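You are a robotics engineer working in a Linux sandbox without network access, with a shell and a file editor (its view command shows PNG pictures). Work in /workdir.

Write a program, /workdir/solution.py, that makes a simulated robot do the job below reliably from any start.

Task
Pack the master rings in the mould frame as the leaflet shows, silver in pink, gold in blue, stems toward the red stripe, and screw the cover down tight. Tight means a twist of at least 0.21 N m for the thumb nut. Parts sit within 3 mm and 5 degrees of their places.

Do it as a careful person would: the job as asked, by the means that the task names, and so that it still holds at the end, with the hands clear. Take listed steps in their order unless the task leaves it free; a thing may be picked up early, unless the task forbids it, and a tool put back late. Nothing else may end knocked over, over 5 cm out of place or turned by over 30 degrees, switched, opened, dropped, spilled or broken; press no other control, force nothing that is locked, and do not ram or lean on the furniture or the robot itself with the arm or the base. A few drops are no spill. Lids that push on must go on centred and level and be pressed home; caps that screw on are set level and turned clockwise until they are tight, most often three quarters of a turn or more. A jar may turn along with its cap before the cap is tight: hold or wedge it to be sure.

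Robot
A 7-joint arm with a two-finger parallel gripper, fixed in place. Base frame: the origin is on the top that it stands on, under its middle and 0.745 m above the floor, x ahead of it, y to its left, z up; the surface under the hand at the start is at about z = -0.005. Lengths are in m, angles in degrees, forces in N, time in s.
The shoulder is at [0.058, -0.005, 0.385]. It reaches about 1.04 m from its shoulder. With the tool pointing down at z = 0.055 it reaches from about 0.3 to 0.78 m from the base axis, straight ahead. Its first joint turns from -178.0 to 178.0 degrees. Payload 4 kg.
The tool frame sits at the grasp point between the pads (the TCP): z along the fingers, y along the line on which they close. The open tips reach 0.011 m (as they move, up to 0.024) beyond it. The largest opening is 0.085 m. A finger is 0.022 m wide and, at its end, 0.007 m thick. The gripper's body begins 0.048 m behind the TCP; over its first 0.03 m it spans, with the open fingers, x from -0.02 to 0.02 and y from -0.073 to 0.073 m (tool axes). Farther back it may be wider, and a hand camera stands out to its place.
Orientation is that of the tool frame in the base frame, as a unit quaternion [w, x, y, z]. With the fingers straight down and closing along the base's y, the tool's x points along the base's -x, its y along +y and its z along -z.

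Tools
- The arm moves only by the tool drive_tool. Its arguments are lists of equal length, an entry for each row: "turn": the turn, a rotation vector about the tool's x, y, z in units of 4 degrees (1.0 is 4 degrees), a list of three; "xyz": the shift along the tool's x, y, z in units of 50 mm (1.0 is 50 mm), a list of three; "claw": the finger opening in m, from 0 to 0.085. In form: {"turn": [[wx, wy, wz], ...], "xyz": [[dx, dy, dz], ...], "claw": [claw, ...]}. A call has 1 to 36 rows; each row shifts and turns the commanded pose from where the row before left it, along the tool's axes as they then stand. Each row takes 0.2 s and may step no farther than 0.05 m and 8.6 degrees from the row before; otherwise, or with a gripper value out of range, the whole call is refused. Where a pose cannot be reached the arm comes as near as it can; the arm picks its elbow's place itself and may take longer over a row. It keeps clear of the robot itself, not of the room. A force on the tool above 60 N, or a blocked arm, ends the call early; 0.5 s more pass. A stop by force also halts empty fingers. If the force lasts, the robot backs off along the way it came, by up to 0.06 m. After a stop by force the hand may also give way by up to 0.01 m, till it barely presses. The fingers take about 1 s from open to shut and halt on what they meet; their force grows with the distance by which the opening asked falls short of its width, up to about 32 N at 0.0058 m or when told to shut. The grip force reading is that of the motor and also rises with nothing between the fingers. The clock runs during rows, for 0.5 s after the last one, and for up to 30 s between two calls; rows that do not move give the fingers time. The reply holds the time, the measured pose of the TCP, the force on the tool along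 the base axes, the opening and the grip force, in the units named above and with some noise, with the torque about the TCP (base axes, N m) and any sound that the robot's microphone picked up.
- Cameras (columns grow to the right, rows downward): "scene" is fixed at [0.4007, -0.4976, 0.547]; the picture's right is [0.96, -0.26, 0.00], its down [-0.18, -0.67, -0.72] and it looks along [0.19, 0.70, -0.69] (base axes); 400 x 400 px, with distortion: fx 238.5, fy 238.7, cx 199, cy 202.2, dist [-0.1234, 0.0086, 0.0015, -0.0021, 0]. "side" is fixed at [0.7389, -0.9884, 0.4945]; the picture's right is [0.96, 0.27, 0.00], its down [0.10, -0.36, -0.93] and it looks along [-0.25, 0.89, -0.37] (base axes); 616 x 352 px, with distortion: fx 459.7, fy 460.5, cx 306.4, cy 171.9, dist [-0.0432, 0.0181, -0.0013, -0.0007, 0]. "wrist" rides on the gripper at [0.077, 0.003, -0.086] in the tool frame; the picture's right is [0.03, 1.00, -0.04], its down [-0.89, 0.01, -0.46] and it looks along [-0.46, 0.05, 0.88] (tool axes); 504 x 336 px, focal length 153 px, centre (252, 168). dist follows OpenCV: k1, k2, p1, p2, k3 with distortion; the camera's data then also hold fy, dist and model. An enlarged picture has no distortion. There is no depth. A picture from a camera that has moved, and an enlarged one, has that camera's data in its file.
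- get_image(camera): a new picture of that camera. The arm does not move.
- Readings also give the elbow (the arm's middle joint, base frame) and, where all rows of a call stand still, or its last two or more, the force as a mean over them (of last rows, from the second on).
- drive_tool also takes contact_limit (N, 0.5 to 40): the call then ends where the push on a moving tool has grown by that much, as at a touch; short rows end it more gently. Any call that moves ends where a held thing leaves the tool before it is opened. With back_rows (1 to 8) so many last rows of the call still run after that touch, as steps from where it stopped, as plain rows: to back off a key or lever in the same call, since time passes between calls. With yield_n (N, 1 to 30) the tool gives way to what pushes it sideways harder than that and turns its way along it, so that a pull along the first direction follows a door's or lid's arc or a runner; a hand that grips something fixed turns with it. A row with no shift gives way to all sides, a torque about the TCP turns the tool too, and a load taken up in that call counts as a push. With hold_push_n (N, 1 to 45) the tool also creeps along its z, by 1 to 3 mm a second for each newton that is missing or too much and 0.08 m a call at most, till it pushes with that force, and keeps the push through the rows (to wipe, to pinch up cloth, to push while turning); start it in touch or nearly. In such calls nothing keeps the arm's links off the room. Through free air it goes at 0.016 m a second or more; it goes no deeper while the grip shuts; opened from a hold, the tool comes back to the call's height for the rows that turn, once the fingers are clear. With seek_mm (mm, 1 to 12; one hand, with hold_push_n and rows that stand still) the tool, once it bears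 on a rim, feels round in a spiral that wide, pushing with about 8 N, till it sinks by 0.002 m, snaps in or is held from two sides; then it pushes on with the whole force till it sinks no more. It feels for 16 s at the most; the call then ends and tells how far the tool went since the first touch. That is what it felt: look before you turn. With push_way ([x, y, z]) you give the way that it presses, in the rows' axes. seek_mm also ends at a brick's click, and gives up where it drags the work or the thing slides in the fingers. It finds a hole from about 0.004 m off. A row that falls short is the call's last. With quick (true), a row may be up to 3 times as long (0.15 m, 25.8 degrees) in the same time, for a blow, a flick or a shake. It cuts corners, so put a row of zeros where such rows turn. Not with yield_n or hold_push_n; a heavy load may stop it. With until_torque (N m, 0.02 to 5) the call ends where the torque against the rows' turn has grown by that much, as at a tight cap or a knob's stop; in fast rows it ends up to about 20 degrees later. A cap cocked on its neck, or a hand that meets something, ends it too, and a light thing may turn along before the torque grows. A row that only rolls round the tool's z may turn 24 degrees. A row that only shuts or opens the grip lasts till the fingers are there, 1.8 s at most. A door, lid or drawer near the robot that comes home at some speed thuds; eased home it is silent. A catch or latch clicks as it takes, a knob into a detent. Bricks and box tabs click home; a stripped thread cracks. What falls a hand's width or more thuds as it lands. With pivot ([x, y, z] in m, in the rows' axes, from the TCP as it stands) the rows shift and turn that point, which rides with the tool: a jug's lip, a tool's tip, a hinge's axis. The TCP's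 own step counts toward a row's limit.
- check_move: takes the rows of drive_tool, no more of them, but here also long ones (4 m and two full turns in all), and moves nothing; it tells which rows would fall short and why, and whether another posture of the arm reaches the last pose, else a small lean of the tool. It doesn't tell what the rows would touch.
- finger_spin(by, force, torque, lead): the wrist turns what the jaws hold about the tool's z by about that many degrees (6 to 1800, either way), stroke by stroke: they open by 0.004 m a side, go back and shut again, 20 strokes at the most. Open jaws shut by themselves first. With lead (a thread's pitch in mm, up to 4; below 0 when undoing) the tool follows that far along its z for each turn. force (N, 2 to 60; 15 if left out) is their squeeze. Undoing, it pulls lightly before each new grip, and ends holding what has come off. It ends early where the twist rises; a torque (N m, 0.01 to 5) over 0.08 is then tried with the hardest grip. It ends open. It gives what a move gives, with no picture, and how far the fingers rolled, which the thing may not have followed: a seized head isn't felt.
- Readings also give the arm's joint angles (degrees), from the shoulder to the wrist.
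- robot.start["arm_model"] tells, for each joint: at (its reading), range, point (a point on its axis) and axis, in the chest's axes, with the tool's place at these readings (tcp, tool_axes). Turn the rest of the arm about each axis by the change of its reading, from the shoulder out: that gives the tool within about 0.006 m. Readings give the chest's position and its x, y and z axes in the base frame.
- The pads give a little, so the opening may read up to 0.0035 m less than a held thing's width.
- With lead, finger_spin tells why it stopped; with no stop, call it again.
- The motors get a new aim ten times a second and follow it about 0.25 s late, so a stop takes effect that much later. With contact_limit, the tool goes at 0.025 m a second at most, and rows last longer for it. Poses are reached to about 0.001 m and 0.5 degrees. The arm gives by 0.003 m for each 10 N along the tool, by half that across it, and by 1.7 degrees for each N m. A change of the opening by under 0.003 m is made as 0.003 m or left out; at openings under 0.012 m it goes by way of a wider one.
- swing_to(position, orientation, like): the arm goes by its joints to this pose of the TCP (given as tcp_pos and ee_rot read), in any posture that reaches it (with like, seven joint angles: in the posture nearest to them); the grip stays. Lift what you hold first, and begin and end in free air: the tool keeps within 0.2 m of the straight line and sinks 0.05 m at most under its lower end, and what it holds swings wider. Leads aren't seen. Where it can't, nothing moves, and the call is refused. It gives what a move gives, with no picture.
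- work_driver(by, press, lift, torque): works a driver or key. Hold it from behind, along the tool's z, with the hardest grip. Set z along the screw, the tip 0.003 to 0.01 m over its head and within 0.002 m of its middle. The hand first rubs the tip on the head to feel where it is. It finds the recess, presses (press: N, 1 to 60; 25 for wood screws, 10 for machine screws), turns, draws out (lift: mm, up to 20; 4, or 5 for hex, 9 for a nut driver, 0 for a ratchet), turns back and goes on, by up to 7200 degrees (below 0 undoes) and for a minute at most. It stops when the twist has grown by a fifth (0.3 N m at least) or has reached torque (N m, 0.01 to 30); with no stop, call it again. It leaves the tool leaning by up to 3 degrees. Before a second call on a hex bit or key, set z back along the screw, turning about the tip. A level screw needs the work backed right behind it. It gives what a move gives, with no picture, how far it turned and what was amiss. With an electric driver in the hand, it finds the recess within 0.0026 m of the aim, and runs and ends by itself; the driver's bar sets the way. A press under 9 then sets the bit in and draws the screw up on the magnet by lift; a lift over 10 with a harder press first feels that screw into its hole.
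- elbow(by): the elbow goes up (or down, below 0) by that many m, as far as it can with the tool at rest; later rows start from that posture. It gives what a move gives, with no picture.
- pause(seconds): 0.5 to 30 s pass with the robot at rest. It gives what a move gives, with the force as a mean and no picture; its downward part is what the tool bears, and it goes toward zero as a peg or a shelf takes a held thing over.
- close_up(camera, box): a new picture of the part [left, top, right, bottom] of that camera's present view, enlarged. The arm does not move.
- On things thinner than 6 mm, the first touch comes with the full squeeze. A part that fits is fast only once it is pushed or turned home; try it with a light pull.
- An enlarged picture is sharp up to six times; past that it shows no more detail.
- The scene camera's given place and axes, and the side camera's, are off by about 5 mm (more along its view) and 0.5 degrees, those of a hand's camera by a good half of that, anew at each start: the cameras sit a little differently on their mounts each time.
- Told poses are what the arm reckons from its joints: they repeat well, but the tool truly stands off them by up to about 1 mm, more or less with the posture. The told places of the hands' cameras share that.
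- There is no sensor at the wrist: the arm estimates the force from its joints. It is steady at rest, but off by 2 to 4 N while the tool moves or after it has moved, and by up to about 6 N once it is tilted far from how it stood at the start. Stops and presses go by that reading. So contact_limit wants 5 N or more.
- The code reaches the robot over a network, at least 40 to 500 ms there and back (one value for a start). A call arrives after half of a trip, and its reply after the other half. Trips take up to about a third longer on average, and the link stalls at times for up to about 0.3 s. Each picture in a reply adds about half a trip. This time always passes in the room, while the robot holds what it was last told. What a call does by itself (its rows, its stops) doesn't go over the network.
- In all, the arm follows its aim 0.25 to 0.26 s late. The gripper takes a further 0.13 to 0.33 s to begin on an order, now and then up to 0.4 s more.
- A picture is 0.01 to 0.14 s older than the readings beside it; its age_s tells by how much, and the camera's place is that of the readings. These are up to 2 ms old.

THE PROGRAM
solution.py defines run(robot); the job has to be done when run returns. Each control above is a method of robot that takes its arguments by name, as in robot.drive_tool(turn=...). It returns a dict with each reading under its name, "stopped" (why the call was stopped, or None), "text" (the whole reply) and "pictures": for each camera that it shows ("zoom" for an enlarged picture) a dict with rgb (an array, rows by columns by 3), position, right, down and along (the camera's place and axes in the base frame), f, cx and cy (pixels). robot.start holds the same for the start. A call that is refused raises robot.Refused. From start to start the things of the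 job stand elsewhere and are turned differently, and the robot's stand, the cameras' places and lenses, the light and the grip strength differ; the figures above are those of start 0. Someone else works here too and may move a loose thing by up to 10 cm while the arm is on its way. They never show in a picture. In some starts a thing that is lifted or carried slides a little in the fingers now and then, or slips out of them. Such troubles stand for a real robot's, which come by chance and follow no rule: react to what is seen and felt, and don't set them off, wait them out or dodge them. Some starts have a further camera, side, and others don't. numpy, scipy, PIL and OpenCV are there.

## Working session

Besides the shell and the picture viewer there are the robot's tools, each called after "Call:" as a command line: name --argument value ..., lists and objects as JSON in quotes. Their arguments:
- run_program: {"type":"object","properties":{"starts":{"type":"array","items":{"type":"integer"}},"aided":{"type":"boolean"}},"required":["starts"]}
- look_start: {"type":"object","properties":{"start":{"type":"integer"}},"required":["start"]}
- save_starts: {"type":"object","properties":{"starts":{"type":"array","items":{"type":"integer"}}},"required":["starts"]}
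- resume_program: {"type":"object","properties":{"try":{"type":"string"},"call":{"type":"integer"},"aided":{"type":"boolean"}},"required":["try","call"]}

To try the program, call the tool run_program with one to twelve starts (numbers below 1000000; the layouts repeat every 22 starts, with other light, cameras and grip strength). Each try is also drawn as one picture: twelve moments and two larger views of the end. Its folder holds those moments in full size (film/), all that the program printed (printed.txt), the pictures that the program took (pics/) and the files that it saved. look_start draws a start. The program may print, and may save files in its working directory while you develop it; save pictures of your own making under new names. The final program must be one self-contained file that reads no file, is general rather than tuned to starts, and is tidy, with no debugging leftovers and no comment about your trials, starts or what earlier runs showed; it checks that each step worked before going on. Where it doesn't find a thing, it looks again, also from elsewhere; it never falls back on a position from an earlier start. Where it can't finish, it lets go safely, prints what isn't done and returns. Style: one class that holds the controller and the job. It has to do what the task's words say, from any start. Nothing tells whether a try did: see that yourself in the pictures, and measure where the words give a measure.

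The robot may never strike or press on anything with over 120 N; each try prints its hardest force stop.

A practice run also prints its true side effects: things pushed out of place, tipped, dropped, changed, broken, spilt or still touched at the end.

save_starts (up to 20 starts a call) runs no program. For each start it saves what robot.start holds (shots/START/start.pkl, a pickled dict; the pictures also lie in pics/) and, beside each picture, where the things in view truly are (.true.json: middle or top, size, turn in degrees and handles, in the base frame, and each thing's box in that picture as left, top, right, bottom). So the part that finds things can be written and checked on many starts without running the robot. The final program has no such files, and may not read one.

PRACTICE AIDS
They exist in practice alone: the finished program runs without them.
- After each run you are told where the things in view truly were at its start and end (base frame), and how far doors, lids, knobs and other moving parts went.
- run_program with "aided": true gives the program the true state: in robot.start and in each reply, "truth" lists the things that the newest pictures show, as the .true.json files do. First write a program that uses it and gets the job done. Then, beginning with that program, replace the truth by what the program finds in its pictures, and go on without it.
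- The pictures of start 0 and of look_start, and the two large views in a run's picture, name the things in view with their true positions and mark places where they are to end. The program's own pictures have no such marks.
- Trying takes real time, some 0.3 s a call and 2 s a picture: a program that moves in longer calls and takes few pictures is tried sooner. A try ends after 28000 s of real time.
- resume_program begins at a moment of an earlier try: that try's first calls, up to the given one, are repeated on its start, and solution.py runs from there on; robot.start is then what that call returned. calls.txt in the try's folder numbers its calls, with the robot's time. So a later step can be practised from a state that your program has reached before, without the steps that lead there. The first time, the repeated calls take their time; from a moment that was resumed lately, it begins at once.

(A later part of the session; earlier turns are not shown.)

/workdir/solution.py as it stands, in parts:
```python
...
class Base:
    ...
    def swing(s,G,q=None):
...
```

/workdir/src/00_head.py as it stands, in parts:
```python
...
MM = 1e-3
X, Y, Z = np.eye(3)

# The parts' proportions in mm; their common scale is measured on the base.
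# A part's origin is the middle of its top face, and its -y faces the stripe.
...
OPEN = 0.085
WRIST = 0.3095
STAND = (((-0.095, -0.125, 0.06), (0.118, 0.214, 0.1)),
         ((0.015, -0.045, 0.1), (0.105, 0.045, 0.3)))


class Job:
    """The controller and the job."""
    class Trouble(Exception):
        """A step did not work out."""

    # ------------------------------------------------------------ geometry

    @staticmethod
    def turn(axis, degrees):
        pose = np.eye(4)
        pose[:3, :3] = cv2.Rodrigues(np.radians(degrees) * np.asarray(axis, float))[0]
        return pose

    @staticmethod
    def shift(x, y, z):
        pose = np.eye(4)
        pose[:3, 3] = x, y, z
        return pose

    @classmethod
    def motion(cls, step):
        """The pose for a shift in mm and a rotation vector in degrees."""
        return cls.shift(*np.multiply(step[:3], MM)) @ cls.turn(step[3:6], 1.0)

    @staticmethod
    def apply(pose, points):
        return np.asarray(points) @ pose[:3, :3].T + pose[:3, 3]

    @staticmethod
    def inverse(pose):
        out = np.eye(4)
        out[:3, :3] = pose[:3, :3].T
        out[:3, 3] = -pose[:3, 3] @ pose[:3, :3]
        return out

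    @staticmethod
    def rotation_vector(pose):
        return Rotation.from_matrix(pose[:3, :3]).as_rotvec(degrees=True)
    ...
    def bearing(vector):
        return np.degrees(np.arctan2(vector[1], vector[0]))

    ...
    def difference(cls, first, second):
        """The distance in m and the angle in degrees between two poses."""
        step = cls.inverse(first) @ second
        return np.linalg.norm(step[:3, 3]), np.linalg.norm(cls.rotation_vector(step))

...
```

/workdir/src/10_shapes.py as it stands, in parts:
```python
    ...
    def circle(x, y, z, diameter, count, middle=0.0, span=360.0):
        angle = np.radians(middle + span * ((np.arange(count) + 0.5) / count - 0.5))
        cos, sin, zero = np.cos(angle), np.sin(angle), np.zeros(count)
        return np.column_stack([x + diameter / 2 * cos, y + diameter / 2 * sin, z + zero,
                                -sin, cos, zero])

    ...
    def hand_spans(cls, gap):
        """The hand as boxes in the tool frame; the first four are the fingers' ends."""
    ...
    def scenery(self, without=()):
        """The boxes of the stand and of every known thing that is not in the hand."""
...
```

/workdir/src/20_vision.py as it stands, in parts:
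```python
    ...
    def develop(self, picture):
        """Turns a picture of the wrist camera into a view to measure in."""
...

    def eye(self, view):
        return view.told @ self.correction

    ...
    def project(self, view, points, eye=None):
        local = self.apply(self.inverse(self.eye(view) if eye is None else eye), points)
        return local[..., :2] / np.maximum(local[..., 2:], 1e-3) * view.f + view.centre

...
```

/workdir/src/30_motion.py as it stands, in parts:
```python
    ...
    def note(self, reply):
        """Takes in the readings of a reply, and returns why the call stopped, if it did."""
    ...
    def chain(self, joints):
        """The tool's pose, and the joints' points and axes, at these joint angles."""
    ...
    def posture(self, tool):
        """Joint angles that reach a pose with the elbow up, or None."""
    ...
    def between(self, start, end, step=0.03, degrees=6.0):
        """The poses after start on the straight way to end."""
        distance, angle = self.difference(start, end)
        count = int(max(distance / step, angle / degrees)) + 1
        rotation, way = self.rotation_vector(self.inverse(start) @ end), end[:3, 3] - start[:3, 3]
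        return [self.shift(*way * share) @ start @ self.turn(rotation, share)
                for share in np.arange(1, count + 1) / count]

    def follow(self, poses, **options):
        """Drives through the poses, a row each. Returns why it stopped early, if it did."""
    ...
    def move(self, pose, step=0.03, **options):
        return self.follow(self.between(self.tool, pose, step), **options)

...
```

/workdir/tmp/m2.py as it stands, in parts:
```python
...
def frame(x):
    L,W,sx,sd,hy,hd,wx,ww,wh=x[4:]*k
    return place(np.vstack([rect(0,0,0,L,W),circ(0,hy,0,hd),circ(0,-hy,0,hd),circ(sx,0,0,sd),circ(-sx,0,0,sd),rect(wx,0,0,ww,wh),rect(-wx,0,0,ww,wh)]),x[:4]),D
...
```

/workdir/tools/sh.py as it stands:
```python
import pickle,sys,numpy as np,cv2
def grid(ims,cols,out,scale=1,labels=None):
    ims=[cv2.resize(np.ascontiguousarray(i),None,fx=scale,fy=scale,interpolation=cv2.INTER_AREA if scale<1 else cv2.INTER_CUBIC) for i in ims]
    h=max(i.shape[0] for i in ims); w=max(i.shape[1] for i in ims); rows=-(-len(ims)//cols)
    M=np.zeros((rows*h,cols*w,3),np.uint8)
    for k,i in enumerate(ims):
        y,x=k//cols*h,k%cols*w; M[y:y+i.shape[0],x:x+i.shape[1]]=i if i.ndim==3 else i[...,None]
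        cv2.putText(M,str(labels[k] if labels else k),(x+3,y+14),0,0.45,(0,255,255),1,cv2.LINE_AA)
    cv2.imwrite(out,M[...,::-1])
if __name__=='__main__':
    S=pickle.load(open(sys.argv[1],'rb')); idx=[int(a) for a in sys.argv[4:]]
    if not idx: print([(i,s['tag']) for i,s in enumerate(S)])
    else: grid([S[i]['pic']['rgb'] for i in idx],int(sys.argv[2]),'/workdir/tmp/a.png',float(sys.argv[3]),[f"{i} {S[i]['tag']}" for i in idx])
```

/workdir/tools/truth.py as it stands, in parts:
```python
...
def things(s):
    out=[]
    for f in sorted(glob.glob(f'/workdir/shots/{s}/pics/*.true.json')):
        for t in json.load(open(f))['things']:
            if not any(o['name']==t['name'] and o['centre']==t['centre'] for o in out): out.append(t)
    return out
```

View /workdir/tmp/a.png

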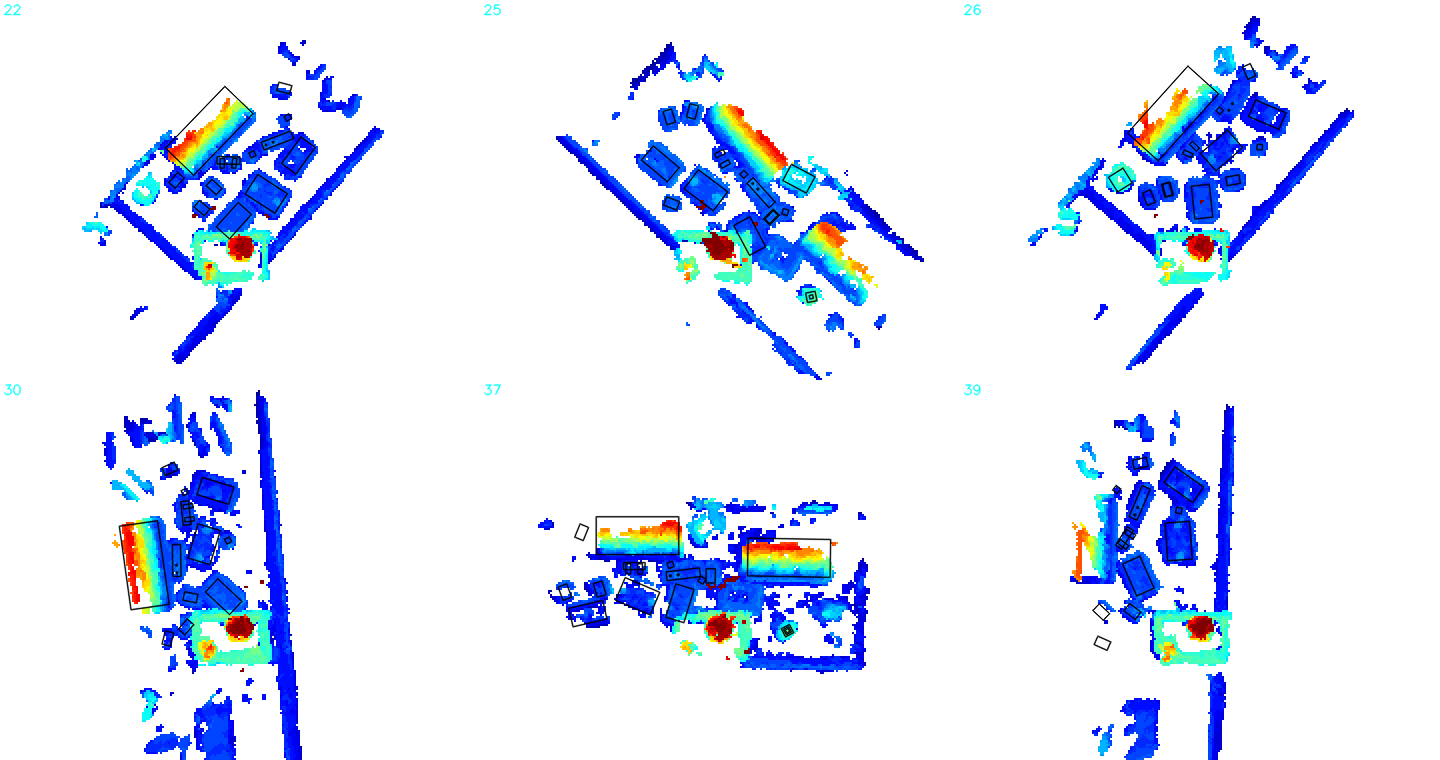

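```bash
cd /workdir && python3 - <<'E'
s=open('src/00_head.py').read()
s=s.replace('''WRIST = 0.3095
STAND = (((-0.095, -0.125, 0.06), (0.118, 0.214, 0.1)),
         ((0.015, -0.045, 0.1), (0.105, 0.045, 0.3)))
''','''SHOULDER = np.array([0.06, 0.0, 0.385])
UPPER_ARM, FOREARM, WRIST = 0.4208, 0.3144, 0.3095
NEAREST, FARTHEST = 0.252, 0.728
STAND = (((-0.095, -0.125, 0.06), (0.118, 0.214, 0.1)),
         ((0.015, -0.045, 0.1), (0.105, 0.045, 0.3)),
         ((-0.095, 0.125, 0.1), (-0.03, 0.195, 0.6)))

# The grid on which the room is mapped.
CELL, CORNER, CELLS = 0.01, np.array([-0.6, -1.2, -0.04]), (190, 240, 56)
''')
s=s.replace('''X, Y, Z = np.eye(3)
''','''X, Y, Z = np.eye(3)
DOWN = np.diag([1.0, -1.0, -1.0, 1.0])
''')
s=s.replace('''        """A step did not work out."""

''','''        """A step did not work out."""

    def __init__(self, robot):
        self.robot = robot
        self.tool = self.joints = self.gap = self.reply = None
        self.note(robot.start)
        self.claw = OPEN
        model, chest = robot.start["arm_model"], self.shift(*robot.start["chest position"])
        chest[:3, :3] = np.transpose(robot.start["chest axes"])
        tool = self.shift(*model["tcp"])
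        tool[:3, :3] = Rotation.from_matrix(np.transpose(model["tool_axes"])).as_matrix()
        self.arm = SimpleNamespace(
            at=np.array(model["at"]), limits=np.add(model["range"], (1, -1)).T,
            points=self.apply(chest, model["point"]), axes=model["axis"] @ chest[:3, :3].T,
            tool=chest @ tool)
        self.lens = self.develop(robot.start["pictures"]["wrist"])
        self.mount = self.inverse(self.tool) @ self.lens.told
        self.correction = np.eye(4)
        self.unit, self.table = MM, -5 * MM
        self.parts, self.rests = [], []
        self.base = self.held = self.grip = None
        self.heights = self.field = None
        self.spectra, self.skins = {}, {}

''')
s=s.replace('''    @classmethod
    def box(cls''','''    @classmethod
    def attitude(cls, heading, tilt, roll):
        """The tool pointing down and by tilt toward a heading, its camera side rolled from it."""
        return cls.turn(Z, heading) @ cls.turn(Y, -tilt) @ cls.turn(Z, roll) @ DOWN

    @classmethod
    def above(cls, pose, height):
        return cls.shift(0, 0, height) @ pose

    @classmethod
    def box(cls''')
open('src/00_head.py','w').write(s)
s=open('src/20_vision.py').read()
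s=s.replace('''    def eye(self, view):''','''    def look(self, points=None):
        """A new view, enlarged as far as it still holds these points."""
        if points is None:
            return self.develop(self.robot.get_image(camera="wrist")["pictures"]["wrist"])
        size = self.lens.size
        pixels = np.clip(self.project(self.foresee(self.tool), points), 0, size)
        low, high = pixels.min(axis=0), pixels.max(axis=0)
        half = size / 2 * max(((high - low) / size).max(), 1 / 6)
        middle = np.clip((low + high) / 2, half, size - half)
        box = [int(round(side)) for side in np.r_[middle - half, middle + half]]
        return self.develop(self.robot.close_up(camera="wrist", box=box)["pictures"]["zoom"])

    def foresee(self, tool):
        """What the camera would cover with the tool at a pose."""
        return SimpleNamespace(**{**vars(self.lens), "told": tool @ self.mount, "gap": self.gap})

    def around(self, centre, radius):
        return self.circle(*centre, 2 * radius, 16)[:, :3]

    def eye(self, view):''')
open('src/20_vision.py','w').write(s.rstrip('\n')+'\n\n')
E
cat > src/40_paths.py <<'E'
    # --------------------------------------------------------------- paths

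    @staticmethod
    def cheapest(options, extra, limit=np.inf):
        """Of (cost, option) pairs, the option whose cost and extra cost add up to the least."""
        chosen = None
        for cost, option in sorted(options, key=lambda pair: pair[0]):
            if cost >= limit:
                break
            cost += extra(option)
            if cost < limit:
                limit, chosen = cost, option
        return chosen

    @staticmethod
    def shell(low, high, pitch):
        """Points all over the faces of a box."""
        ticks = [np.linspace(a, b, int(abs(b - a) / pitch) + 2) for a, b in zip(low, high)]
        points = np.stack(np.meshgrid(*ticks), axis=-1).reshape(-1, 3)
        return points[np.any((points == low) | (points == high), axis=1)]

    def skin(self, gap):
        """Points on the hand in the tool frame, and the margin that each needs."""
        key = round(gap, 3)
        if key not in self.skins:
            spans = self.hand_spans(key)
            ends = np.vstack([self.shell(*span, 6 * MM) for span in spans[:4]])
            body = np.vstack([self.shell(*span, 20 * MM) for span in spans[4:]])
            self.skins[key] = np.vstack([ends, body]), np.repeat([0, 4 * MM], [len(ends), len(body)])
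        return self.skins[key]

    def load(self):
        """Points on the held part in the tool frame."""
        boxes = self.boxes(self.held.kind, self.grip) if self.held else []
        return np.vstack([np.zeros((0, 3))] + [
            self.apply(self.inverse(inverse), self.shell(-half, half, 12 * MM))
            for inverse, half in boxes])

    def distances(self, points, boxes):
        """How far each point is from the table and from boxes, as far as that is little."""
        least = points[:, 2] - self.table
        for inverse, half in boxes:
            beyond = np.abs(self.apply(inverse, points)) - half
            least = np.minimum(least, np.maximum(np.maximum(*beyond.T[:2]), beyond[:, 2]))
        return least

    def room(self, points):
        """How far each point is from the tall things in the room."""
        return ndimage.map_coordinates(self.field, ((points - CORNER) / CELL - 0.5).T, order=1,
                                       mode="nearest")

    def risk(self, tool, gap, boxes, load=(), margin=3 * MM):
        """A cost for coming near things: 0 when well clear, and 10 at a touch."""
        points, margins = self.skin(gap)
        points = self.apply(tool, np.vstack([points, *load]))
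        near = (self.distances(points, boxes) - np.pad(margins, (0, len(points) - len(margins)))).min()
        far = self.room(points).min()
        return 10 * (np.clip(1 - near / margin, 0, 2) ** 2 + 2 * max(0, 1 - far / 0.05) ** 3)

    def strain(self, tool):
        """A cost for a posture near the arm's limits or near tall things."""
        joints = self.posture(tool)
        if joints is None:
            return np.inf
        span = np.linalg.norm(self.wrist(tool))
        forearm = np.linspace(*self.chain(joints)[1][[3, 5]], 12)
        return (max(0, span - 0.7, 0.28 - span) / 0.015 + max(0, abs(joints[6]) - 135) / 10
                + max(0, abs(joints[5]) - 100) / 5
                + 10 * max(0, 2 - self.room(forearm).min() / 0.05) ** 2)

    def way_up(self, pose, height, boxes, load):
        """Waypoints from a pose to where the hand and its load are this high over the table."""
        lowest = self.apply(pose, np.vstack([self.skin(self.gap)[0], load]))[:, 2].min()
        options = []
        for distance, heading in [(0, 0), *itertools.product((0.04, 0.08, 0.12), range(0, 360, 30))]:
            aside = self.shift(*self.turn(Z, heading)[:3, 0] * distance) @ pose
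            top = self.above(aside, max(0, self.table + height - lowest))
            wrist = self.wrist(top)
            reach = np.sqrt(max(0.09, (FARTHEST - 2 * MM) ** 2 - wrist[2] ** 2))
            top[:2, 3] -= wrist[:2] * max(0, 1 - reach / np.linalg.norm(wrist[:2]))
            options.append((100 * distance, (aside, top)))

        def danger(way):
            if any(self.posture(stop) is None for stop in way if not np.allclose(stop, pose)):
                return np.inf
            return sum(self.risk(tool, self.gap, boxes, [load], 8 * MM)
                       for tool in self.between(pose, way[0], 0.02) + self.between(*way, 0.02))

        return self.cheapest(options, danger)

    def travel(self, goal):
        """Goes to a pose in free air by the lowest way that is clear."""
        boxes, load = self.scenery(), self.load()

        def danger(tools):
            return max(self.risk(tool, self.gap, boxes, [load], 8 * MM) for tool in tools)

        allowed = danger([self.tool, goal]) + 0.2
        distance, angle = self.difference(self.tool, goal)
        straight = self.between(self.tool, goal, 0.015)
        if (distance < 0.25 and angle < 12 and danger(straight) < allowed
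                and all(np.isfinite(self.strain(tool)) for tool in straight)):
            return self.arrive(goal, self.move(goal))
        routes = []
        for height in np.arange(0.075, 0.45, 0.04):
            out, back = (self.way_up(pose, height, boxes, load) for pose in (self.tool, goal))
            if out is None or back is None:
                continue
            start, end = self.posture(out[1]), self.posture(back[1])
            if end is None:
                continue
            start = self.joints if start is None else start
            arms = [self.chain(joints) for joints in np.linspace(start, end, 50)]
            forearms = np.vstack([np.linspace(*points[[3, 5]], 12) for _, points, _ in arms])
            cost = danger([arm[0] for arm in arms]) + max(0, 0.1 - self.room(forearms).min()) * 100
            routes.append((cost, out, end, back))
            if cost < 0.05:
                break
        if not routes or min(route[0] for route in routes) > allowed + 2:
            raise self.Trouble("there is no clear way")
        _, out, end, back = min(routes, key=lambda route: route[0])
        return self.arrive(goal, self.follow(self.between(self.tool, out[0]) + self.between(*out))
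                           or self.swing(end)
                           or self.follow(self.between(self.tool, back[0]) + self.between(back[0], goal)))

    def arrive(self, goal, stopped):
        distance, angle = self.difference(self.tool, goal)
        if stopped or distance > 8 * MM or angle > 3:
            raise self.Trouble(f"the hand did not arrive ({stopped or 'it fell short'})")

E
cat > src/50_survey.py <<'E'
    # -------------------------------------------------------------- survey

    def rise(self):
        """Takes the hand straight up and in, over whatever may stand on the table."""
        up = self.above(self.tool, max(0, 0.44 - self.tool[2, 3]))
        wrist = self.wrist(up) * (1, 1, 0)
        near = self.shift(*wrist * (0.37 / np.linalg.norm(wrist) - 1)) @ up
        self.follow(self.between(self.tool, up) + self.between(up, near))
        pose = self.lookout(self.bearing(wrist), 0.36, 90)
        self.arrive(pose, self.swing(self.posture(pose)))

    def lookout(self, heading, radius, roll):
        eye = SHOULDER * (1, 1, 0) + self.apply(self.turn(Z, heading), (radius, 0, 0.58))
        return self.shift(*eye) @ self.attitude(heading, 14, roll) @ self.shift(*-self.mount[:3, 3])

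    def sweep(self, roll):
        """Looks over the table from an arc high above it. Returns wide and enlarged views."""
        wide, close = [], []
        headings = np.arange(-105, 106, 15) + roll / 15
        for index, heading in enumerate(headings[::-1] if self.joints[0] > 0 else headings):
            pose = self.lookout(heading, 0.33 + 0.06 * (index % 2), roll)
            self.arrive(pose, self.swing(self.posture(pose)))
            wide.append(self.look())
            for distance in (0.3, 0.72):
                centre = self.apply(self.turn(Z, heading), (distance, -roll / 3000, self.table))
                close.append(self.look(self.around(SHOULDER * (1, 1, 0) + centre, 0.21)))
        return wide, close

E
cat > build.sh <<'E'
#!/bin/bash
# usage: build.sh [dev tail]
cd /workdir
cat src/[0-8]*.py > solution.py
if [ -n "$1" ]; then cat dev/dbg.py "$1" >> solution.py; else cat src/99_run.py >> solution.py; fi
python3 -m py_compile solution.py
E
chmod +x build.sh
cat > src/99_run.py <<'E'

def run(robot):
    Job(robot).run()
E
cat > dev/dbg.py <<'E'

import pickle, time, traceback
np.set_printoptions(suppress=True, precision=2, linewidth=200)
LOG = open('log.txt', 'w')
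def log(*a):
    print(*a, file=LOG, flush=True)
class Spy:
    def __init__(s, robot):
        s.r = robot; s.start = robot.start; s.Refused = robot.Refused; s.shots = []; s.n = 0; s.job = None; s.truth = robot.start.get('truth')
    def __getattr__(s, name):
        def call(**kw):
            s.n += 1
            who = '/'.join(f.name for f in traceback.extract_stack()[:-1] if f.name in vars(Job) and f.name not in ('run', 'follow', 'move'))
            try: r = getattr(s.r, name)(**kw)
            except s.Refused as e:
                log(f'#{s.n} {name} REFUSED {who}', e); raise
            if r.get('truth'): s.truth = r['truth']
            if 'tcp_pos' in r:
                opts = {k: v for k, v in kw.items() if k not in ('turn', 'xyz', 'claw', 'position', 'orientation', 'like')}
                log(f"#{s.n} t{r['time']} {who}", len(kw.get('xyz', ())), opts or '', np.array(r['tcp_pos']) * 1e3, 'q', np.round(r['joint angles']).astype(int), 'F', r['ft_force'], 'M', r['moment'], 'gap', round(r['finger_gap'] * 1e3, 1), r['finger_force'], (r['stopped'] or '')[:70], *[l for l in r['text'].splitlines() if 'sound' in l or 'heard' in l])
            elif r.get('pictures'):
                pic = next(iter(r['pictures'].values()))
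                log(f'#{s.n} shot {len(s.shots)} {who}')
                j = s.job
                s.shots.append(dict(tag='wide' if name == 'get_image' else 'zoom', who=who, T=j.tool.copy(), q=j.joints, gap=j.gap, pic=pic, truth=r.get('truth') or [],
                    state=pickle.dumps({k: getattr(j, k, None) for k in ('unit', 'table', 'correction', 'mount', 'parts', 'rests', 'held', 'grip', 'base', 'claw')})))
            return r
        return call
    def dump(s):
        if s.shots:
            s.shots[0]['start'] = s.start; s.shots[0]['heights'] = s.job.heights
            pickle.dump(s.shots, open('shots.pkl', 'wb'))
E
cat > dev/t_survey.py <<'E'
def run(robot):
    spy = Spy(robot); j = spy.job = Job(spy)
    try:
        j.rise(); j.sweep(90)
    finally: spy.dump()
E
./build.sh dev/t_survey.py; df -h /workdir | tail -1; rm -rf runs/007_* runs/008_*
```

```text
/dev/vda        252G  2.2G   79G   3% /
```

Call:
run_program --starts '[22,37]' --aided true

```text
start 22: the program crashed; ended at 28 s after 7 calls; force stops 0; side effects: none; picture: runs/009_start22/film.png
truly, at the start (base frame, m): mould clamp base middle [0.333, -0.129, 0.021], turned 57.0 degrees; double mould frame middle [0.199, 0.033, 0.004], turned -42.0 degrees; cover plate middle [0.525, -0.29, 0.007], turned 144.0 degrees; guide pin middle [0.578, -0.128, 0.017], turned 161.0 degrees; rubber bed middle [0.401, 0.32, 0.0], turned 49.0 degrees; master ring middle [0.486, 0.031, 0.019], turned -97.0 degrees; rubber pad middle [0.367, 0.132, 0.01], turned -42.0 degrees; guide pin middle [0.591, -0.163, 0.017], turned 65.0 degrees; rubber bed middle [0.262, 0.193, 0.0], turned -40.0 degrees; master ring middle [0.486, 0.091, 0.019], turned -91.0 degrees; rubber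 pad middle [0.862, -0.219, 0.01], turned -15.0 degrees; thumb nut middle [0.531, -0.06, 0.002], turned 24.0 degrees; thumb nut middle [0.715, -0.237, 0.002], turned 33.0 degrees; ring rest middle [0.5, 0.06, 0.008], turned -91.0 degrees; leaflet middle [0.648, 0.156, 0.13], turned -44.0 degrees; pin block middle [0.6, -0.185, 0.002], turned -69.0 degrees
truly, at the end (base frame, m): mould clamp base middle [0.333, -0.129, 0.021], turned 57.0 degrees; double mould frame middle [0.199, 0.033, 0.004], turned -42.0 degrees; cover plate middle [0.525, -0.29, 0.007], turned 144.0 degrees; guide pin middle [0.578, -0.128, 0.017], turned 161.0 degrees; rubber bed middle [0.401, 0.32, 0.0], turned 49.0 degrees; master ring middle [0.486, 0.031, 0.019], turned -97.0 degrees; rubber pad middle [0.367, 0.132, 0.01], turned -42.0 degrees; guide pin middle [0.591, -0.163, 0.017], turned 65.0 degrees; rubber bed middle [0.262, 0.193, 0.0], turned -40.0 degrees; master ring middle [0.486, 0.091, 0.019], turned -91.0 degrees; rubber pad middle [0.862, -0.219, 0.01], turned -15.0 degrees; thumb nut middle [0.531, -0.06, 0.002], turned 24.0 degrees; thumb nut middle [0.715, -0.237, 0.002], turned 33.0 degrees
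Traceback (most recent call last):
  File "solution.py", line 820, in run
    j.rise(); j.sweep(90)
              ~~~~~~~^^^^
  File "solution.py", line 778, in sweep
    self.arrive(pose, self.swing(self.posture(pose)))
    ~~~~~~~~~~~^^^^^^^^^^^^^^^^^^^^^^^^^^^^^^^^^^^^^^
  File "solution.py", line 755, in arrive
    raise self.Trouble(f"the hand did not arrive ({stopped or 'it fell short'})")
<run_path>.Job.Trouble: the hand did not arrive (it fell short)

start 37: the program crashed; ended at 13 s after 5 calls; force stops 0; side effects: none; picture: runs/009_start37/film.png
truly, at the start (base frame, m): mould clamp base middle [0.221, 0.414, 0.02], turned -113.0 degrees; double mould frame middle [0.186, 0.203, 0.002], turned -17.0 degrees; cover plate middle [0.134, 0.663, 0.006], turned -77.0 degrees; guide pin middle [0.323, 0.25, 0.016], turned 162.0 degrees; rubber bed middle [0.257, 0.604, -0.001], turned -74.0 degrees; master ring middle [0.358, 0.461, 0.017], turned -91.0 degrees; rubber pad middle [0.242, 0.778, 0.008], turned -70.0 degrees; guide pin middle [0.328, 0.211, 0.016], turned 55.0 degrees; rubber bed middle [0.541, 0.694, -0.001], turned -112.0 degrees; master ring middle [0.358, 0.402, 0.017], turned -90.0 degrees; rubber pad middle [0.323, 0.049, 0.008], turned -91.0 degrees; thumb nut middle [0.302, 0.093, 0.0], turned 152.0 degrees; thumb nut middle [0.378, 0.25, 0.0], turned -71.0 degrees; leaflet middle [0.524, 0.415, 0.123], turned -90.0 degrees; ring rest middle [0.372, 0.431, 0.005], turned -90.0 degrees; pin block middle [0.331, 0.186, 0.001], turned -83.0 degrees
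truly, at the end (base frame, m): mould clamp base middle [0.221, 0.414, 0.02], turned -113.0 degrees; double mould frame middle [0.186, 0.203, 0.002], turned -17.0 degrees; cover plate middle [0.134, 0.663, 0.006], turned -77.0 degrees; guide pin middle [0.323, 0.25, 0.016], turned 162.0 degrees; rubber bed middle [0.257, 0.604, -0.001], turned -74.0 degrees; master ring middle [0.358, 0.461, 0.017], turned -91.0 degrees; rubber pad middle [0.242, 0.778, 0.008], turned -70.0 degrees; guide pin middle [0.328, 0.211, 0.016], turned 55.0 degrees; rubber bed middle [0.541, 0.694, -0.001], turned -112.0 degrees; master ring middle [0.358, 0.402, 0.017], turned -90.0 degrees; rubber pad middle [0.323, 0.049, 0.008], turned -91.0 degrees; thumb nut middle [0.302, 0.093, 0.0], turned 152.0 degrees; thumb nut middle [0.378, 0.25, 0.0], turned -71.0 degrees
Traceback (most recent call last):
  File "solution.py", line 820, in run
    j.rise(); j.sweep(90)
              ~~~~~~~^^^^
  File "solution.py", line 778, in sweep
    self.arrive(pose, self.swing(self.posture(pose)))
    ~~~~~~~~~~~^^^^^^^^^^^^^^^^^^^^^^^^^^^^^^^^^^^^^^
  File "solution.py", line 755, in arrive
    raise self.Trouble(f"the hand did not arrive ({stopped or 'it fell short'})")
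<run_path>.Job.Trouble: the hand did not arrive (it fell short)
```

```bash
cd /workdir && cat runs/009_start22/log.txt runs/009_start37/log.txt; wc -l solution.py; cut -c1-400 runs/009_start37/calls.txt
```

```text
#1 t2.8 rise 11  [429.9 -19.7 439.5] q [  44   11   58   93   -9   81 -165] F [0.9, 1.3, 0.5] M [-0.17, 0.07, 0.0] gap 85.1 0.1 
#2 t10.3 rise/swing 0  [436.4 -64.4 456.8] q [ 15   6  32  92  -7  78 -30] F [-0.3, 0.5, 0.4] M [-0.05, 0.02, 0.05] gap 85.1 0.1 
#3 t17.8 rise/swing 0  [ 434.3 -100.3  497.3] q [  2  -1  20  92  -4  75 105] F [-0.8, -0.4, -1.2] M [0.06, -0.07, 0.18] gap 85.1 0.1 
#4 t20.0 sweep/swing 0  [408.8 146.2 497.9] q [ 19  -1   0  93  -4  75 106] F [0.5, -0.5, -0.9] M [0.18, 0.06, 0.02] gap 85.1 0.1 
#5 t22.6 sweep/swing 0  [241.3 319.9 498. ] q [ 56  -3  -1  94  -4  75 106] F [-0.4, -0.4, -0.4] M [0.1, -0.1, 0.06] gap 85.1 0.0 
#6 swing_to REFUSED sweep/swing it found no way there; nothing moved
#7 t27.9 sweep/swing 8  [ 18.9 352.9 497.2] q [157 -10  53  97   7  75  95] F [1.7, -0.6, 1.1] M [0.13, 0.26, 0.06] gap 85.1 0.0 
#1 t2.8 rise 11  [352.7 225.1 439.7] q [ 28   8 -12  91   2  80 141] F [0.2, -0.2, 0.3] M [-0.01, 0.11, 0.11] gap 85.2 0.1 
#2 t5.4 rise/swing 0  [407.1 168.6 496.5] q [ 20   0  -3  92  -4  75 105] F [-1.8, 1.1, 0.5] M [-0.11, -0.26, 0.04] gap 85.2 0.0 
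#3 t7.6 sweep/swing 0  [232.3 328.8 496.9] q [ 53  -2  -6  94  -4  75 106] F [-0.1, -1.0, -0.5] M [0.13, -0.03, 0.14] gap 85.2 0.1 
#4 swing_to REFUSED sweep/swing it found no way there; nothing moved
#5 t13.0 sweep/swing 8  [ 16.6 351.4 497.5] q [159 -11  54  97   8  76  94] F [-1.5, -0.5, 0.3] M [0.02, -0.11, 0.08] gap 85.2 0.1 
821 solution.py
1 2.8 s drive_tool
2 5.4 s swing_to
3 7.6 s swing_to
4 13.0 s drive_tool
```

```bash
cd /workdir && sed -i 's/0.33 + 0.06 \* (index % 2)/0.42 - 0.05 * (index % 2)/; s/(radius, 0, 0.58)/(radius, 0, 0.56)/; s/self.attitude(heading, 14, roll)/self.attitude(heading, 10, roll)/; s/self.lookout(self.bearing(wrist), 0.36, 90)/self.lookout(self.bearing(wrist), 0.42, 90)/' src/50_survey.py && sed -i 's/(-0.03, 0.195, 0.6)/(-0.03, 0.195, 1.0)/' src/00_head.py && ./build.sh dev/t_survey.py
```

```text
(no output)
```

Call:
run_program --starts '[22,25,26,37,38,39]' --aided true

```text
start 22: the program ran to its end; ended at 53 s after 67 calls; force stops 0; side effects: none; picture: runs/010_start22/film.png
truly, at the start (base frame, m): mould clamp base middle [0.333, -0.129, 0.021], turned 57.0 degrees; double mould frame middle [0.199, 0.033, 0.004], turned -42.0 degrees; cover plate middle [0.525, -0.29, 0.007], turned 144.0 degrees; guide pin middle [0.578, -0.128, 0.017], turned 161.0 degrees; rubber bed middle [0.401, 0.32, 0.0], turned 49.0 degrees; master ring middle [0.486, 0.031, 0.019], turned -97.0 degrees; rubber pad middle [0.367, 0.132, 0.01], turned -42.0 degrees; guide pin middle [0.591, -0.163, 0.017], turned 65.0 degrees; rubber bed middle [0.262, 0.193, 0.0], turned -40.0 degrees; master ring middle [0.486, 0.091, 0.019], turned -91.0 degrees; rubber pad middle [0.862, -0.219, 0.01], turned -15.0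 degrees; thumb nut middle [0.531, -0.06, 0.002], turned 24.0 degrees; thumb nut middle [0.715, -0.237, 0.002], turned 33.0 degrees; ring rest middle [0.5, 0.06, 0.008], turned -91.0 degrees; leaflet middle [0.648, 0.156, 0.13], turned -44.0 degrees; pin block middle [0.6, -0.185, 0.002], turned -69.0 degrees
truly, at the end (base frame, m): mould clamp base middle [0.333, -0.129, 0.021], turned 57.0 degrees; double mould frame middle [0.199, 0.033, 0.004], turned -42.0 degrees; cover plate middle [0.525, -0.29, 0.007], turned 144.0 degrees; guide pin middle [0.578, -0.128, 0.017], turned 161.0 degrees; rubber bed middle [0.401, 0.32, 0.0], turned 49.0 degrees; master ring middle [0.486, 0.031, 0.019], turned -97.0 degrees; rubber pad middle [0.367, 0.132, 0.01], turned -42.0 degrees; guide pin middle [0.591, -0.163, 0.017], turned 65.0 degrees; rubber bed middle [0.262, 0.193, 0.0], turned -40.0 degrees; master ring middle [0.486, 0.091, 0.019], turned -91.0 degrees; rubber pad middle [0.862, -0.219, 0.01], turned -15.0 degrees; thumb nut middle [0.531, -0.06, 0.002], turned 24.0 degrees; thumb nut middle [0.715, -0.237, 0.002], turned 33.0 degrees

start 25: the program ran to its end; ended at 48 s after 65 calls; force stops 0; side effects: none; picture: runs/010_start25/film.png
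truly, at the start (base frame, m): mould clamp base middle [0.351, 0.073, 0.025], turned -127.0 degrees; double mould frame middle [0.483, 0.301, 0.007], turned -130.0 degrees; cover plate middle [0.122, -0.146, 0.011], turned 28.0 degrees; guide pin middle [0.385, -0.161, 0.021], turned 63.0 degrees; rubber bed middle [0.718, 0.256, 0.003], turned 107.0 degrees; master ring middle [0.482, -0.023, 0.019], turned -151.0 degrees; rubber pad middle [0.745, 0.14, 0.013], turned -105.0 degrees; guide pin middle [0.357, -0.187, 0.021], turned -40.0 degrees; rubber bed middle [0.285, 0.244, 0.003], turned 159.0 degrees; master ring middle [0.534, 0.003, 0.019], turned -154.0 degrees; rubber pad middle [0.217, -0.255, 0.013], turned -135.0 degrees; thumb nut middle [0.431, -0.117, 0.005], turned 47.0 degrees; thumb nut middle [0.242, -0.324, 0.005], turned -16.0 degrees; mould carton middle [0.409, -0.392, 0.033], turned -118.0 degrees; pin block middle [0.339, -0.203, 0.005], turned -138.0 degrees; wooden block middle [0.217, -0.255, 0.004], turned -135.0 degrees
truly, at the end (base frame, m): mould clamp base middle [0.351, 0.073, 0.025], turned -127.0 degrees; double mould frame middle [0.483, 0.301, 0.007], turned -130.0 degrees; cover plate middle [0.122, -0.146, 0.011], turned 28.0 degrees; guide pin middle [0.385, -0.161, 0.021], turned 63.0 degrees; rubber bed middle [0.718, 0.256, 0.003], turned 107.0 degrees; master ring middle [0.482, -0.023, 0.019], turned -151.0 degrees; rubber pad middle [0.745, 0.14, 0.013], turned -105.0 degrees; guide pin middle [0.357, -0.187, 0.021], turned -40.0 degrees; rubber bed middle [0.285, 0.244, 0.003], turned 159.0 degrees; master ring middle [0.534, 0.003, 0.019], turned -154.0 degrees; rubber pad middle [0.217, -0.255, 0.013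], turned -135.0 degrees; thumb nut middle [0.431, -0.117, 0.005], turned 47.0 degrees; thumb nut middle [0.242, -0.324, 0.005], turned -16.0 degrees

start 26: the program ran to its end; ended at 50 s after 68 calls; force stops 0; side effects: none; picture: runs/010_start26/film.png
truly, at the start (base frame, m): mould clamp base middle [0.55, -0.106, 0.024], turned -49.0 degrees; double mould frame middle [0.294, -0.008, 0.006], turned 6.0 degrees; cover plate middle [0.729, -0.334, 0.01], turned 67.0 degrees; guide pin middle [0.751, -0.142, 0.02], turned -136.0 degrees; rubber bed middle [0.314, 0.258, 0.003], turned 112.0 degrees; master ring middle [0.571, 0.03, 0.019], turned -45.0 degrees; rubber pad middle [0.354, 0.165, 0.012], turned -75.0 degrees; guide pin middle [0.784, -0.16, 0.02], turned -65.0 degrees; rubber bed middle [0.401, -0.163, 0.003], turned -170.0 degrees; master ring middle [0.533, 0.063, 0.019], turned -23.0 degrees; rubber pad middle [0.945, -0.243, 0.012], turned -66.0 degrees; thumb nut middle [0.749, -0.096, 0.004], turned -47.0 degrees; thumb nut middle [0.567, -0.296, 0.004], turned -93.0 degrees; talc jar middle [0.402, 0.401, 0.048], turned -58.0 degrees; wooden block middle [0.354, 0.165, 0.003], turned -75.0 degrees; leaflet middle [0.735, 0.137, 0.14], turned -42.0 degrees
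truly, at the end (base frame, m): mould clamp base middle [0.55, -0.106, 0.024], turned -49.0 degrees; double mould frame middle [0.294, -0.008, 0.006], turned 6.0 degrees; cover plate middle [0.729, -0.334, 0.01], turned 67.0 degrees; guide pin middle [0.751, -0.142, 0.02], turned -136.0 degrees; rubber bed middle [0.314, 0.258, 0.003], turned 112.0 degrees; master ring middle [0.571, 0.03, 0.019], turned -45.0 degrees; rubber pad middle [0.354, 0.165, 0.012], turned -75.0 degrees; guide pin middle [0.784, -0.16, 0.02], turned -65.0 degrees; rubber bed middle [0.401, -0.163, 0.003], turned -170.0 degrees; master ring middle [0.533, 0.063, 0.019], turned -23.0 degrees; rubber pad middle [0.945, -0.243, 0.012], turned -66.0 degrees; thumb nut middle [0.749, -0.096, 0.004], turned -47.0 degrees; thumb nut middle [0.567, -0.296, 0.004], turned -93.0 degrees

start 37: the program ran to its end; ended at 45 s after 66 calls; force stops 0; side effects: none; picture: runs/010_start37/film.png
truly, at the start (base frame, m): mould clamp base middle [0.221, 0.414, 0.02], turned -113.0 degrees; double mould frame middle [0.186, 0.203, 0.002], turned -17.0 degrees; cover plate middle [0.134, 0.663, 0.006], turned -77.0 degrees; guide pin middle [0.323, 0.25, 0.016], turned 162.0 degrees; rubber bed middle [0.257, 0.604, -0.001], turned -74.0 degrees; master ring middle [0.358, 0.461, 0.017], turned -91.0 degrees; rubber pad middle [0.242, 0.778, 0.008], turned -70.0 degrees; guide pin middle [0.328, 0.211, 0.016], turned 55.0 degrees; rubber bed middle [0.541, 0.694, -0.001], turned -112.0 degrees; master ring middle [0.358, 0.402, 0.017], turned -90.0 degrees; rubber pad middle [0.323, 0.049, 0.008], turned -91.0 degrees; thumb nut middle [0.302, 0.093, 0.0], turned 152.0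 degrees; thumb nut middle [0.378, 0.25, 0.0], turned -71.0 degrees; leaflet middle [0.524, 0.415, 0.123], turned -90.0 degrees; ring rest middle [0.372, 0.431, 0.005], turned -90.0 degrees; pin block middle [0.331, 0.186, 0.001], turned -83.0 degrees
truly, at the end (base frame, m): mould clamp base middle [0.221, 0.414, 0.02], turned -113.0 degrees; double mould frame middle [0.186, 0.203, 0.002], turned -17.0 degrees; cover plate middle [0.134, 0.663, 0.006], turned -77.0 degrees; guide pin middle [0.323, 0.25, 0.016], turned 162.0 degrees; rubber bed middle [0.257, 0.604, -0.001], turned -74.0 degrees; master ring middle [0.358, 0.461, 0.017], turned -91.0 degrees; rubber pad middle [0.242, 0.778, 0.008], turned -70.0 degrees; guide pin middle [0.328, 0.211, 0.016], turned 55.0 degrees; rubber bed middle [0.541, 0.694, -0.001], turned -112.0 degrees; master ring middle [0.358, 0.402, 0.017], turned -90.0 degrees; rubber pad middle [0.323, 0.049, 0.008], turned -91.0 degrees; thumb nut middle [0.302, 0.093, 0.0], turned 152.0 degrees; thumb nut middle [0.378, 0.25, 0.0], turned -71.0 degrees; snuffer cap middle [0.049, -0.335, 0.082], turned -63.0 degrees; wind guard middle [0.049, -0.335, 0.062], turned -63.0 degrees; burner collar middle [0.049, -0.335, 0.055], turned -63.0 degrees

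start 38: the program ran to its end; ended at 42 s after 69 calls; force stops 0; side effects: none; picture: runs/010_start38/film.png
truly, at the start (base frame, m): mould clamp base middle [0.364, -0.134, 0.019], turned 119.0 degrees; double mould frame middle [0.208, 0.09, 0.0], turned -40.0 degrees; cover plate middle [0.512, -0.417, 0.004], turned 53.0 degrees; guide pin middle [0.582, -0.253, 0.015], turned -82.0 degrees; rubber bed middle [0.365, 0.343, -0.003], turned -131.0 degrees; master ring middle [0.506, -0.038, 0.014], turned 7.0 degrees; rubber pad middle [0.384, 0.219, 0.006], turned -43.0 degrees; guide pin middle [0.605, -0.285, 0.015], turned 118.0 degrees; rubber bed middle [0.648, -0.134, -0.003], turned 47.0 degrees; master ring middle [0.572, -0.029, 0.014], turned 15.0 degrees; rubber pad middle [0.825, -0.228, 0.006], turned -59.0 degrees; thumb nut middle [0.822, -0.35, -0.002], turned 95.0 degrees; thumb nut middle [0.67, -0.161, 0.01], turned -114.0 degrees; leaflet middle [0.656, 0.14, 0.119], turned -43.0 degrees; wooden block middle [0.384, 0.219, -0.003], turned -43.0 degrees; ring rest middle [0.536, -0.019, 0.003], turned 7.0 degrees
truly, at the end (base frame, m): mould clamp base middle [0.364, -0.134, 0.019], turned 119.0 degrees; double mould frame middle [0.208, 0.09, 0.0], turned -40.0 degrees; cover plate middle [0.512, -0.417, 0.004], turned 53.0 degrees; guide pin middle [0.582, -0.253, 0.015], turned -82.0 degrees; rubber bed middle [0.365, 0.343, -0.003], turned -131.0 degrees; master ring middle [0.506, -0.038, 0.014], turned 7.0 degrees; rubber pad middle [0.384, 0.219, 0.006], turned -43.0 degrees; guide pin middle [0.605, -0.285, 0.015], turned 118.0 degrees; rubber bed middle [0.648, -0.134, -0.003], turned 47.0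 degrees; master ring middle [0.572, -0.029, 0.014], turned 15.0 degrees; rubber pad middle [0.825, -0.228, 0.006], turned -59.0 degrees; thumb nut middle [0.822, -0.35, -0.002], turned 95.0 degrees; thumb nut middle [0.67, -0.161, 0.01], turned -114.0 degrees

start 39: the program ran to its end; ended at 60 s after 69 calls; force stops 0; side effects: none; picture: runs/010_start39/film.png
truly, at the start (base frame, m): mould clamp base middle [0.497, 0.109, 0.021], turned -176.0 degrees; double mould frame middle [0.322, 0.311, 0.003], turned 24.0 degrees; cover plate middle [0.779, 0.083, 0.007], turned -125.0 degrees; guide pin middle [0.628, 0.329, 0.017], turned 39.0 degrees; rubber bed middle [0.142, 0.496, 0.0], turned -43.0 degrees; master ring middle [0.48, 0.386, 0.018], turned -36.0 degrees; rubber pad middle [0.145, 0.34, 0.008], turned -37.0 degrees; guide pin middle [0.665, 0.314, 0.017], turned 101.0 degrees; rubber bed middle [-0.014, 0.49, 0.0], turned -24.0 degrees; master ring middle [0.531, 0.352, 0.018], turned -32.0 degrees; rubber pad middle [0.886, 0.301, 0.008], turned 12.0 degrees; thumb nut middle [0.755, 0.419, 0.001], turned 53.0 degrees; thumb nut middle [0.65, 0.108, 0.001], turned -101.0 degrees; pin block middle [0.688, 0.304, 0.002], turned -23.0 degrees; ring rest middle [0.513, 0.38, 0.006], turned -32.0 degrees
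truly, at the end (base frame, m): mould clamp base middle [0.497, 0.109, 0.021], turned -176.0 degrees; double mould frame middle [0.322, 0.311, 0.003], turned 24.0 degrees; cover plate middle [0.779, 0.083, 0.007], turned -125.0 degrees; guide pin middle [0.628, 0.329, 0.017], turned 39.0 degrees; rubber bed middle [0.142, 0.496, 0.0], turned -43.0 degrees; master ring middle [0.48, 0.386, 0.018], turned -36.0 degrees; rubber pad middle [0.145, 0.34, 0.008], turned -37.0 degrees; guide pin middle [0.665, 0.314, 0.017], turned 101.0 degrees; rubber bed middle [-0.014, 0.49, 0.0], turned -24.0 degrees; master ring middle [0.531, 0.352, 0.018], turned -32.0 degrees; rubber pad middle [0.886, 0.301, 0.008], turned 12.0 degrees; thumb nut middle [0.755, 0.419, 0.001], turned 53.0 degrees; thumb nut middle [0.65, 0.108, 0.001], turned -101.0 degrees
```

```bash
cd /workdir && grep -c REFUSED runs/010_*/log.txt; for n in 22 25 26 37 38 39; do cp runs/010_start$n/shots.pkl data/survey1$n.pkl; done; python3 - <<'E'
import sys; sys.path.insert(0,'tools')
from off import *
for f in ('data/survey122.pkl','data/survey137.pkl'):
  S=pickle.load(open(f,'rb'))
  for k in (18,21,24):
    w=S[k]['pic']
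    for z in (S[k+1]['pic'],S[k+2]['pic']):
        s=z['f']/w['f']; M=np.array([[s,0,z['cx']-s*w['cx']],[0,s,z['cy']-s*w['cy']]])
        a=cv2.warpAffine(w['rgb'].mean(2).astype(np.float32),M,(504,336),flags=cv2.INTER_CUBIC); b=cv2.GaussianBlur(z['rgb'].mean(2).astype(np.float32),(0,0),s*.6)
        _,W=cv2.findTransformECC(a,b,np.eye(2,3,dtype=np.float32),cv2.MOTION_AFFINE)
        print(round(s,2),z['rgb'].shape,(W@[252,168,1]-[252,168]),np.diag(W)*1000-1000,.5*(s-1))
print({k:v for k,v in z.items() if k!='rgb'},{k:v for k,v in w.items() if k!='rgb'})
E
python3 tmp/st.py 122 125 126 137 138 139
```

```text
runs/010_start22/log.txt:2
runs/010_start25/log.txt:1
runs/010_start26/log.txt:3
runs/010_start37/log.txt:2
runs/010_start38/log.txt:3
runs/010_start39/log.txt:3
2.2 (336, 504, 3) [0.525 0.475] [-0.057  0.871] 0.6002857142857143
2.28 (336, 504, 3) [0.547 0.465] [-1.335  1.527] 0.6399999999999999
2.22 (336, 504, 3) [0.618 0.529] [ 0.272 -0.642] 0.6122857142857143
2.3 (336, 504, 3) [0.832 2.021] [-2.586 -3.072] 0.6502857142857144
2.21 (336, 504, 3) [-0.069  0.909] [ 0.484 -1.148] 0.6048571428571428
2.29 (336, 504, 3) [-0.236  1.101] [-1.788 -1.639] 0.6425714285714286
2.24 (336, 504, 3) [ 0.446 -0.544] [1.555 1.746] 0.6203411244472519
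2.33 (336, 504, 3) [ 1.04  -0.943] [1.939 0.797] 0.6667719519898925
2.26 (336, 504, 3) [0.443 0.19 ] [-0.955  3.544] 0.627605811749842
2.33 (336, 504, 3) [ 1.011 -0.029] [3.364 2.534] 0.6667719519898925
2.25 (336, 504, 3) [0.528 1.449] [-4.336 -1.65 ] 0.6250789639924192
2.33 (336, 504, 3) [0.301 0.5  ] [-0.894 -2.033] 0.6667719519898925
{'position': array([ 0.475, -0.065,  0.56 ]), 'right': array([ 0.98 , -0.15 ,  0.129]), 'down': array([-0.195, -0.844,  0.5  ]), 'along': array([ 0.034, -0.516, -0.856]), 'f': 369.4, 'cx': 95.7, 'cy': 392.0, 'age_s': 0.041} {'position': array([ 0.475, -0.065,  0.56 ]), 'right': array([ 0.98 , -0.151,  0.13 ]), 'down': array([-0.197, -0.843,  0.501]), 'along': array([ 0.034, -0.516, -0.856]), 'f': 158.3, 'cx': 252.0, 'cy': 168.0, 'age_s': 0.024}
125 7.995888948440552 0.09524611
126 7.8970301151275635 0.079667985
138 7.967149972915649 0.051115535
122 8.276650190353394 0.10770807
137 7.808637857437134 0.057115514
139 7.855104446411133 0.07585287
```

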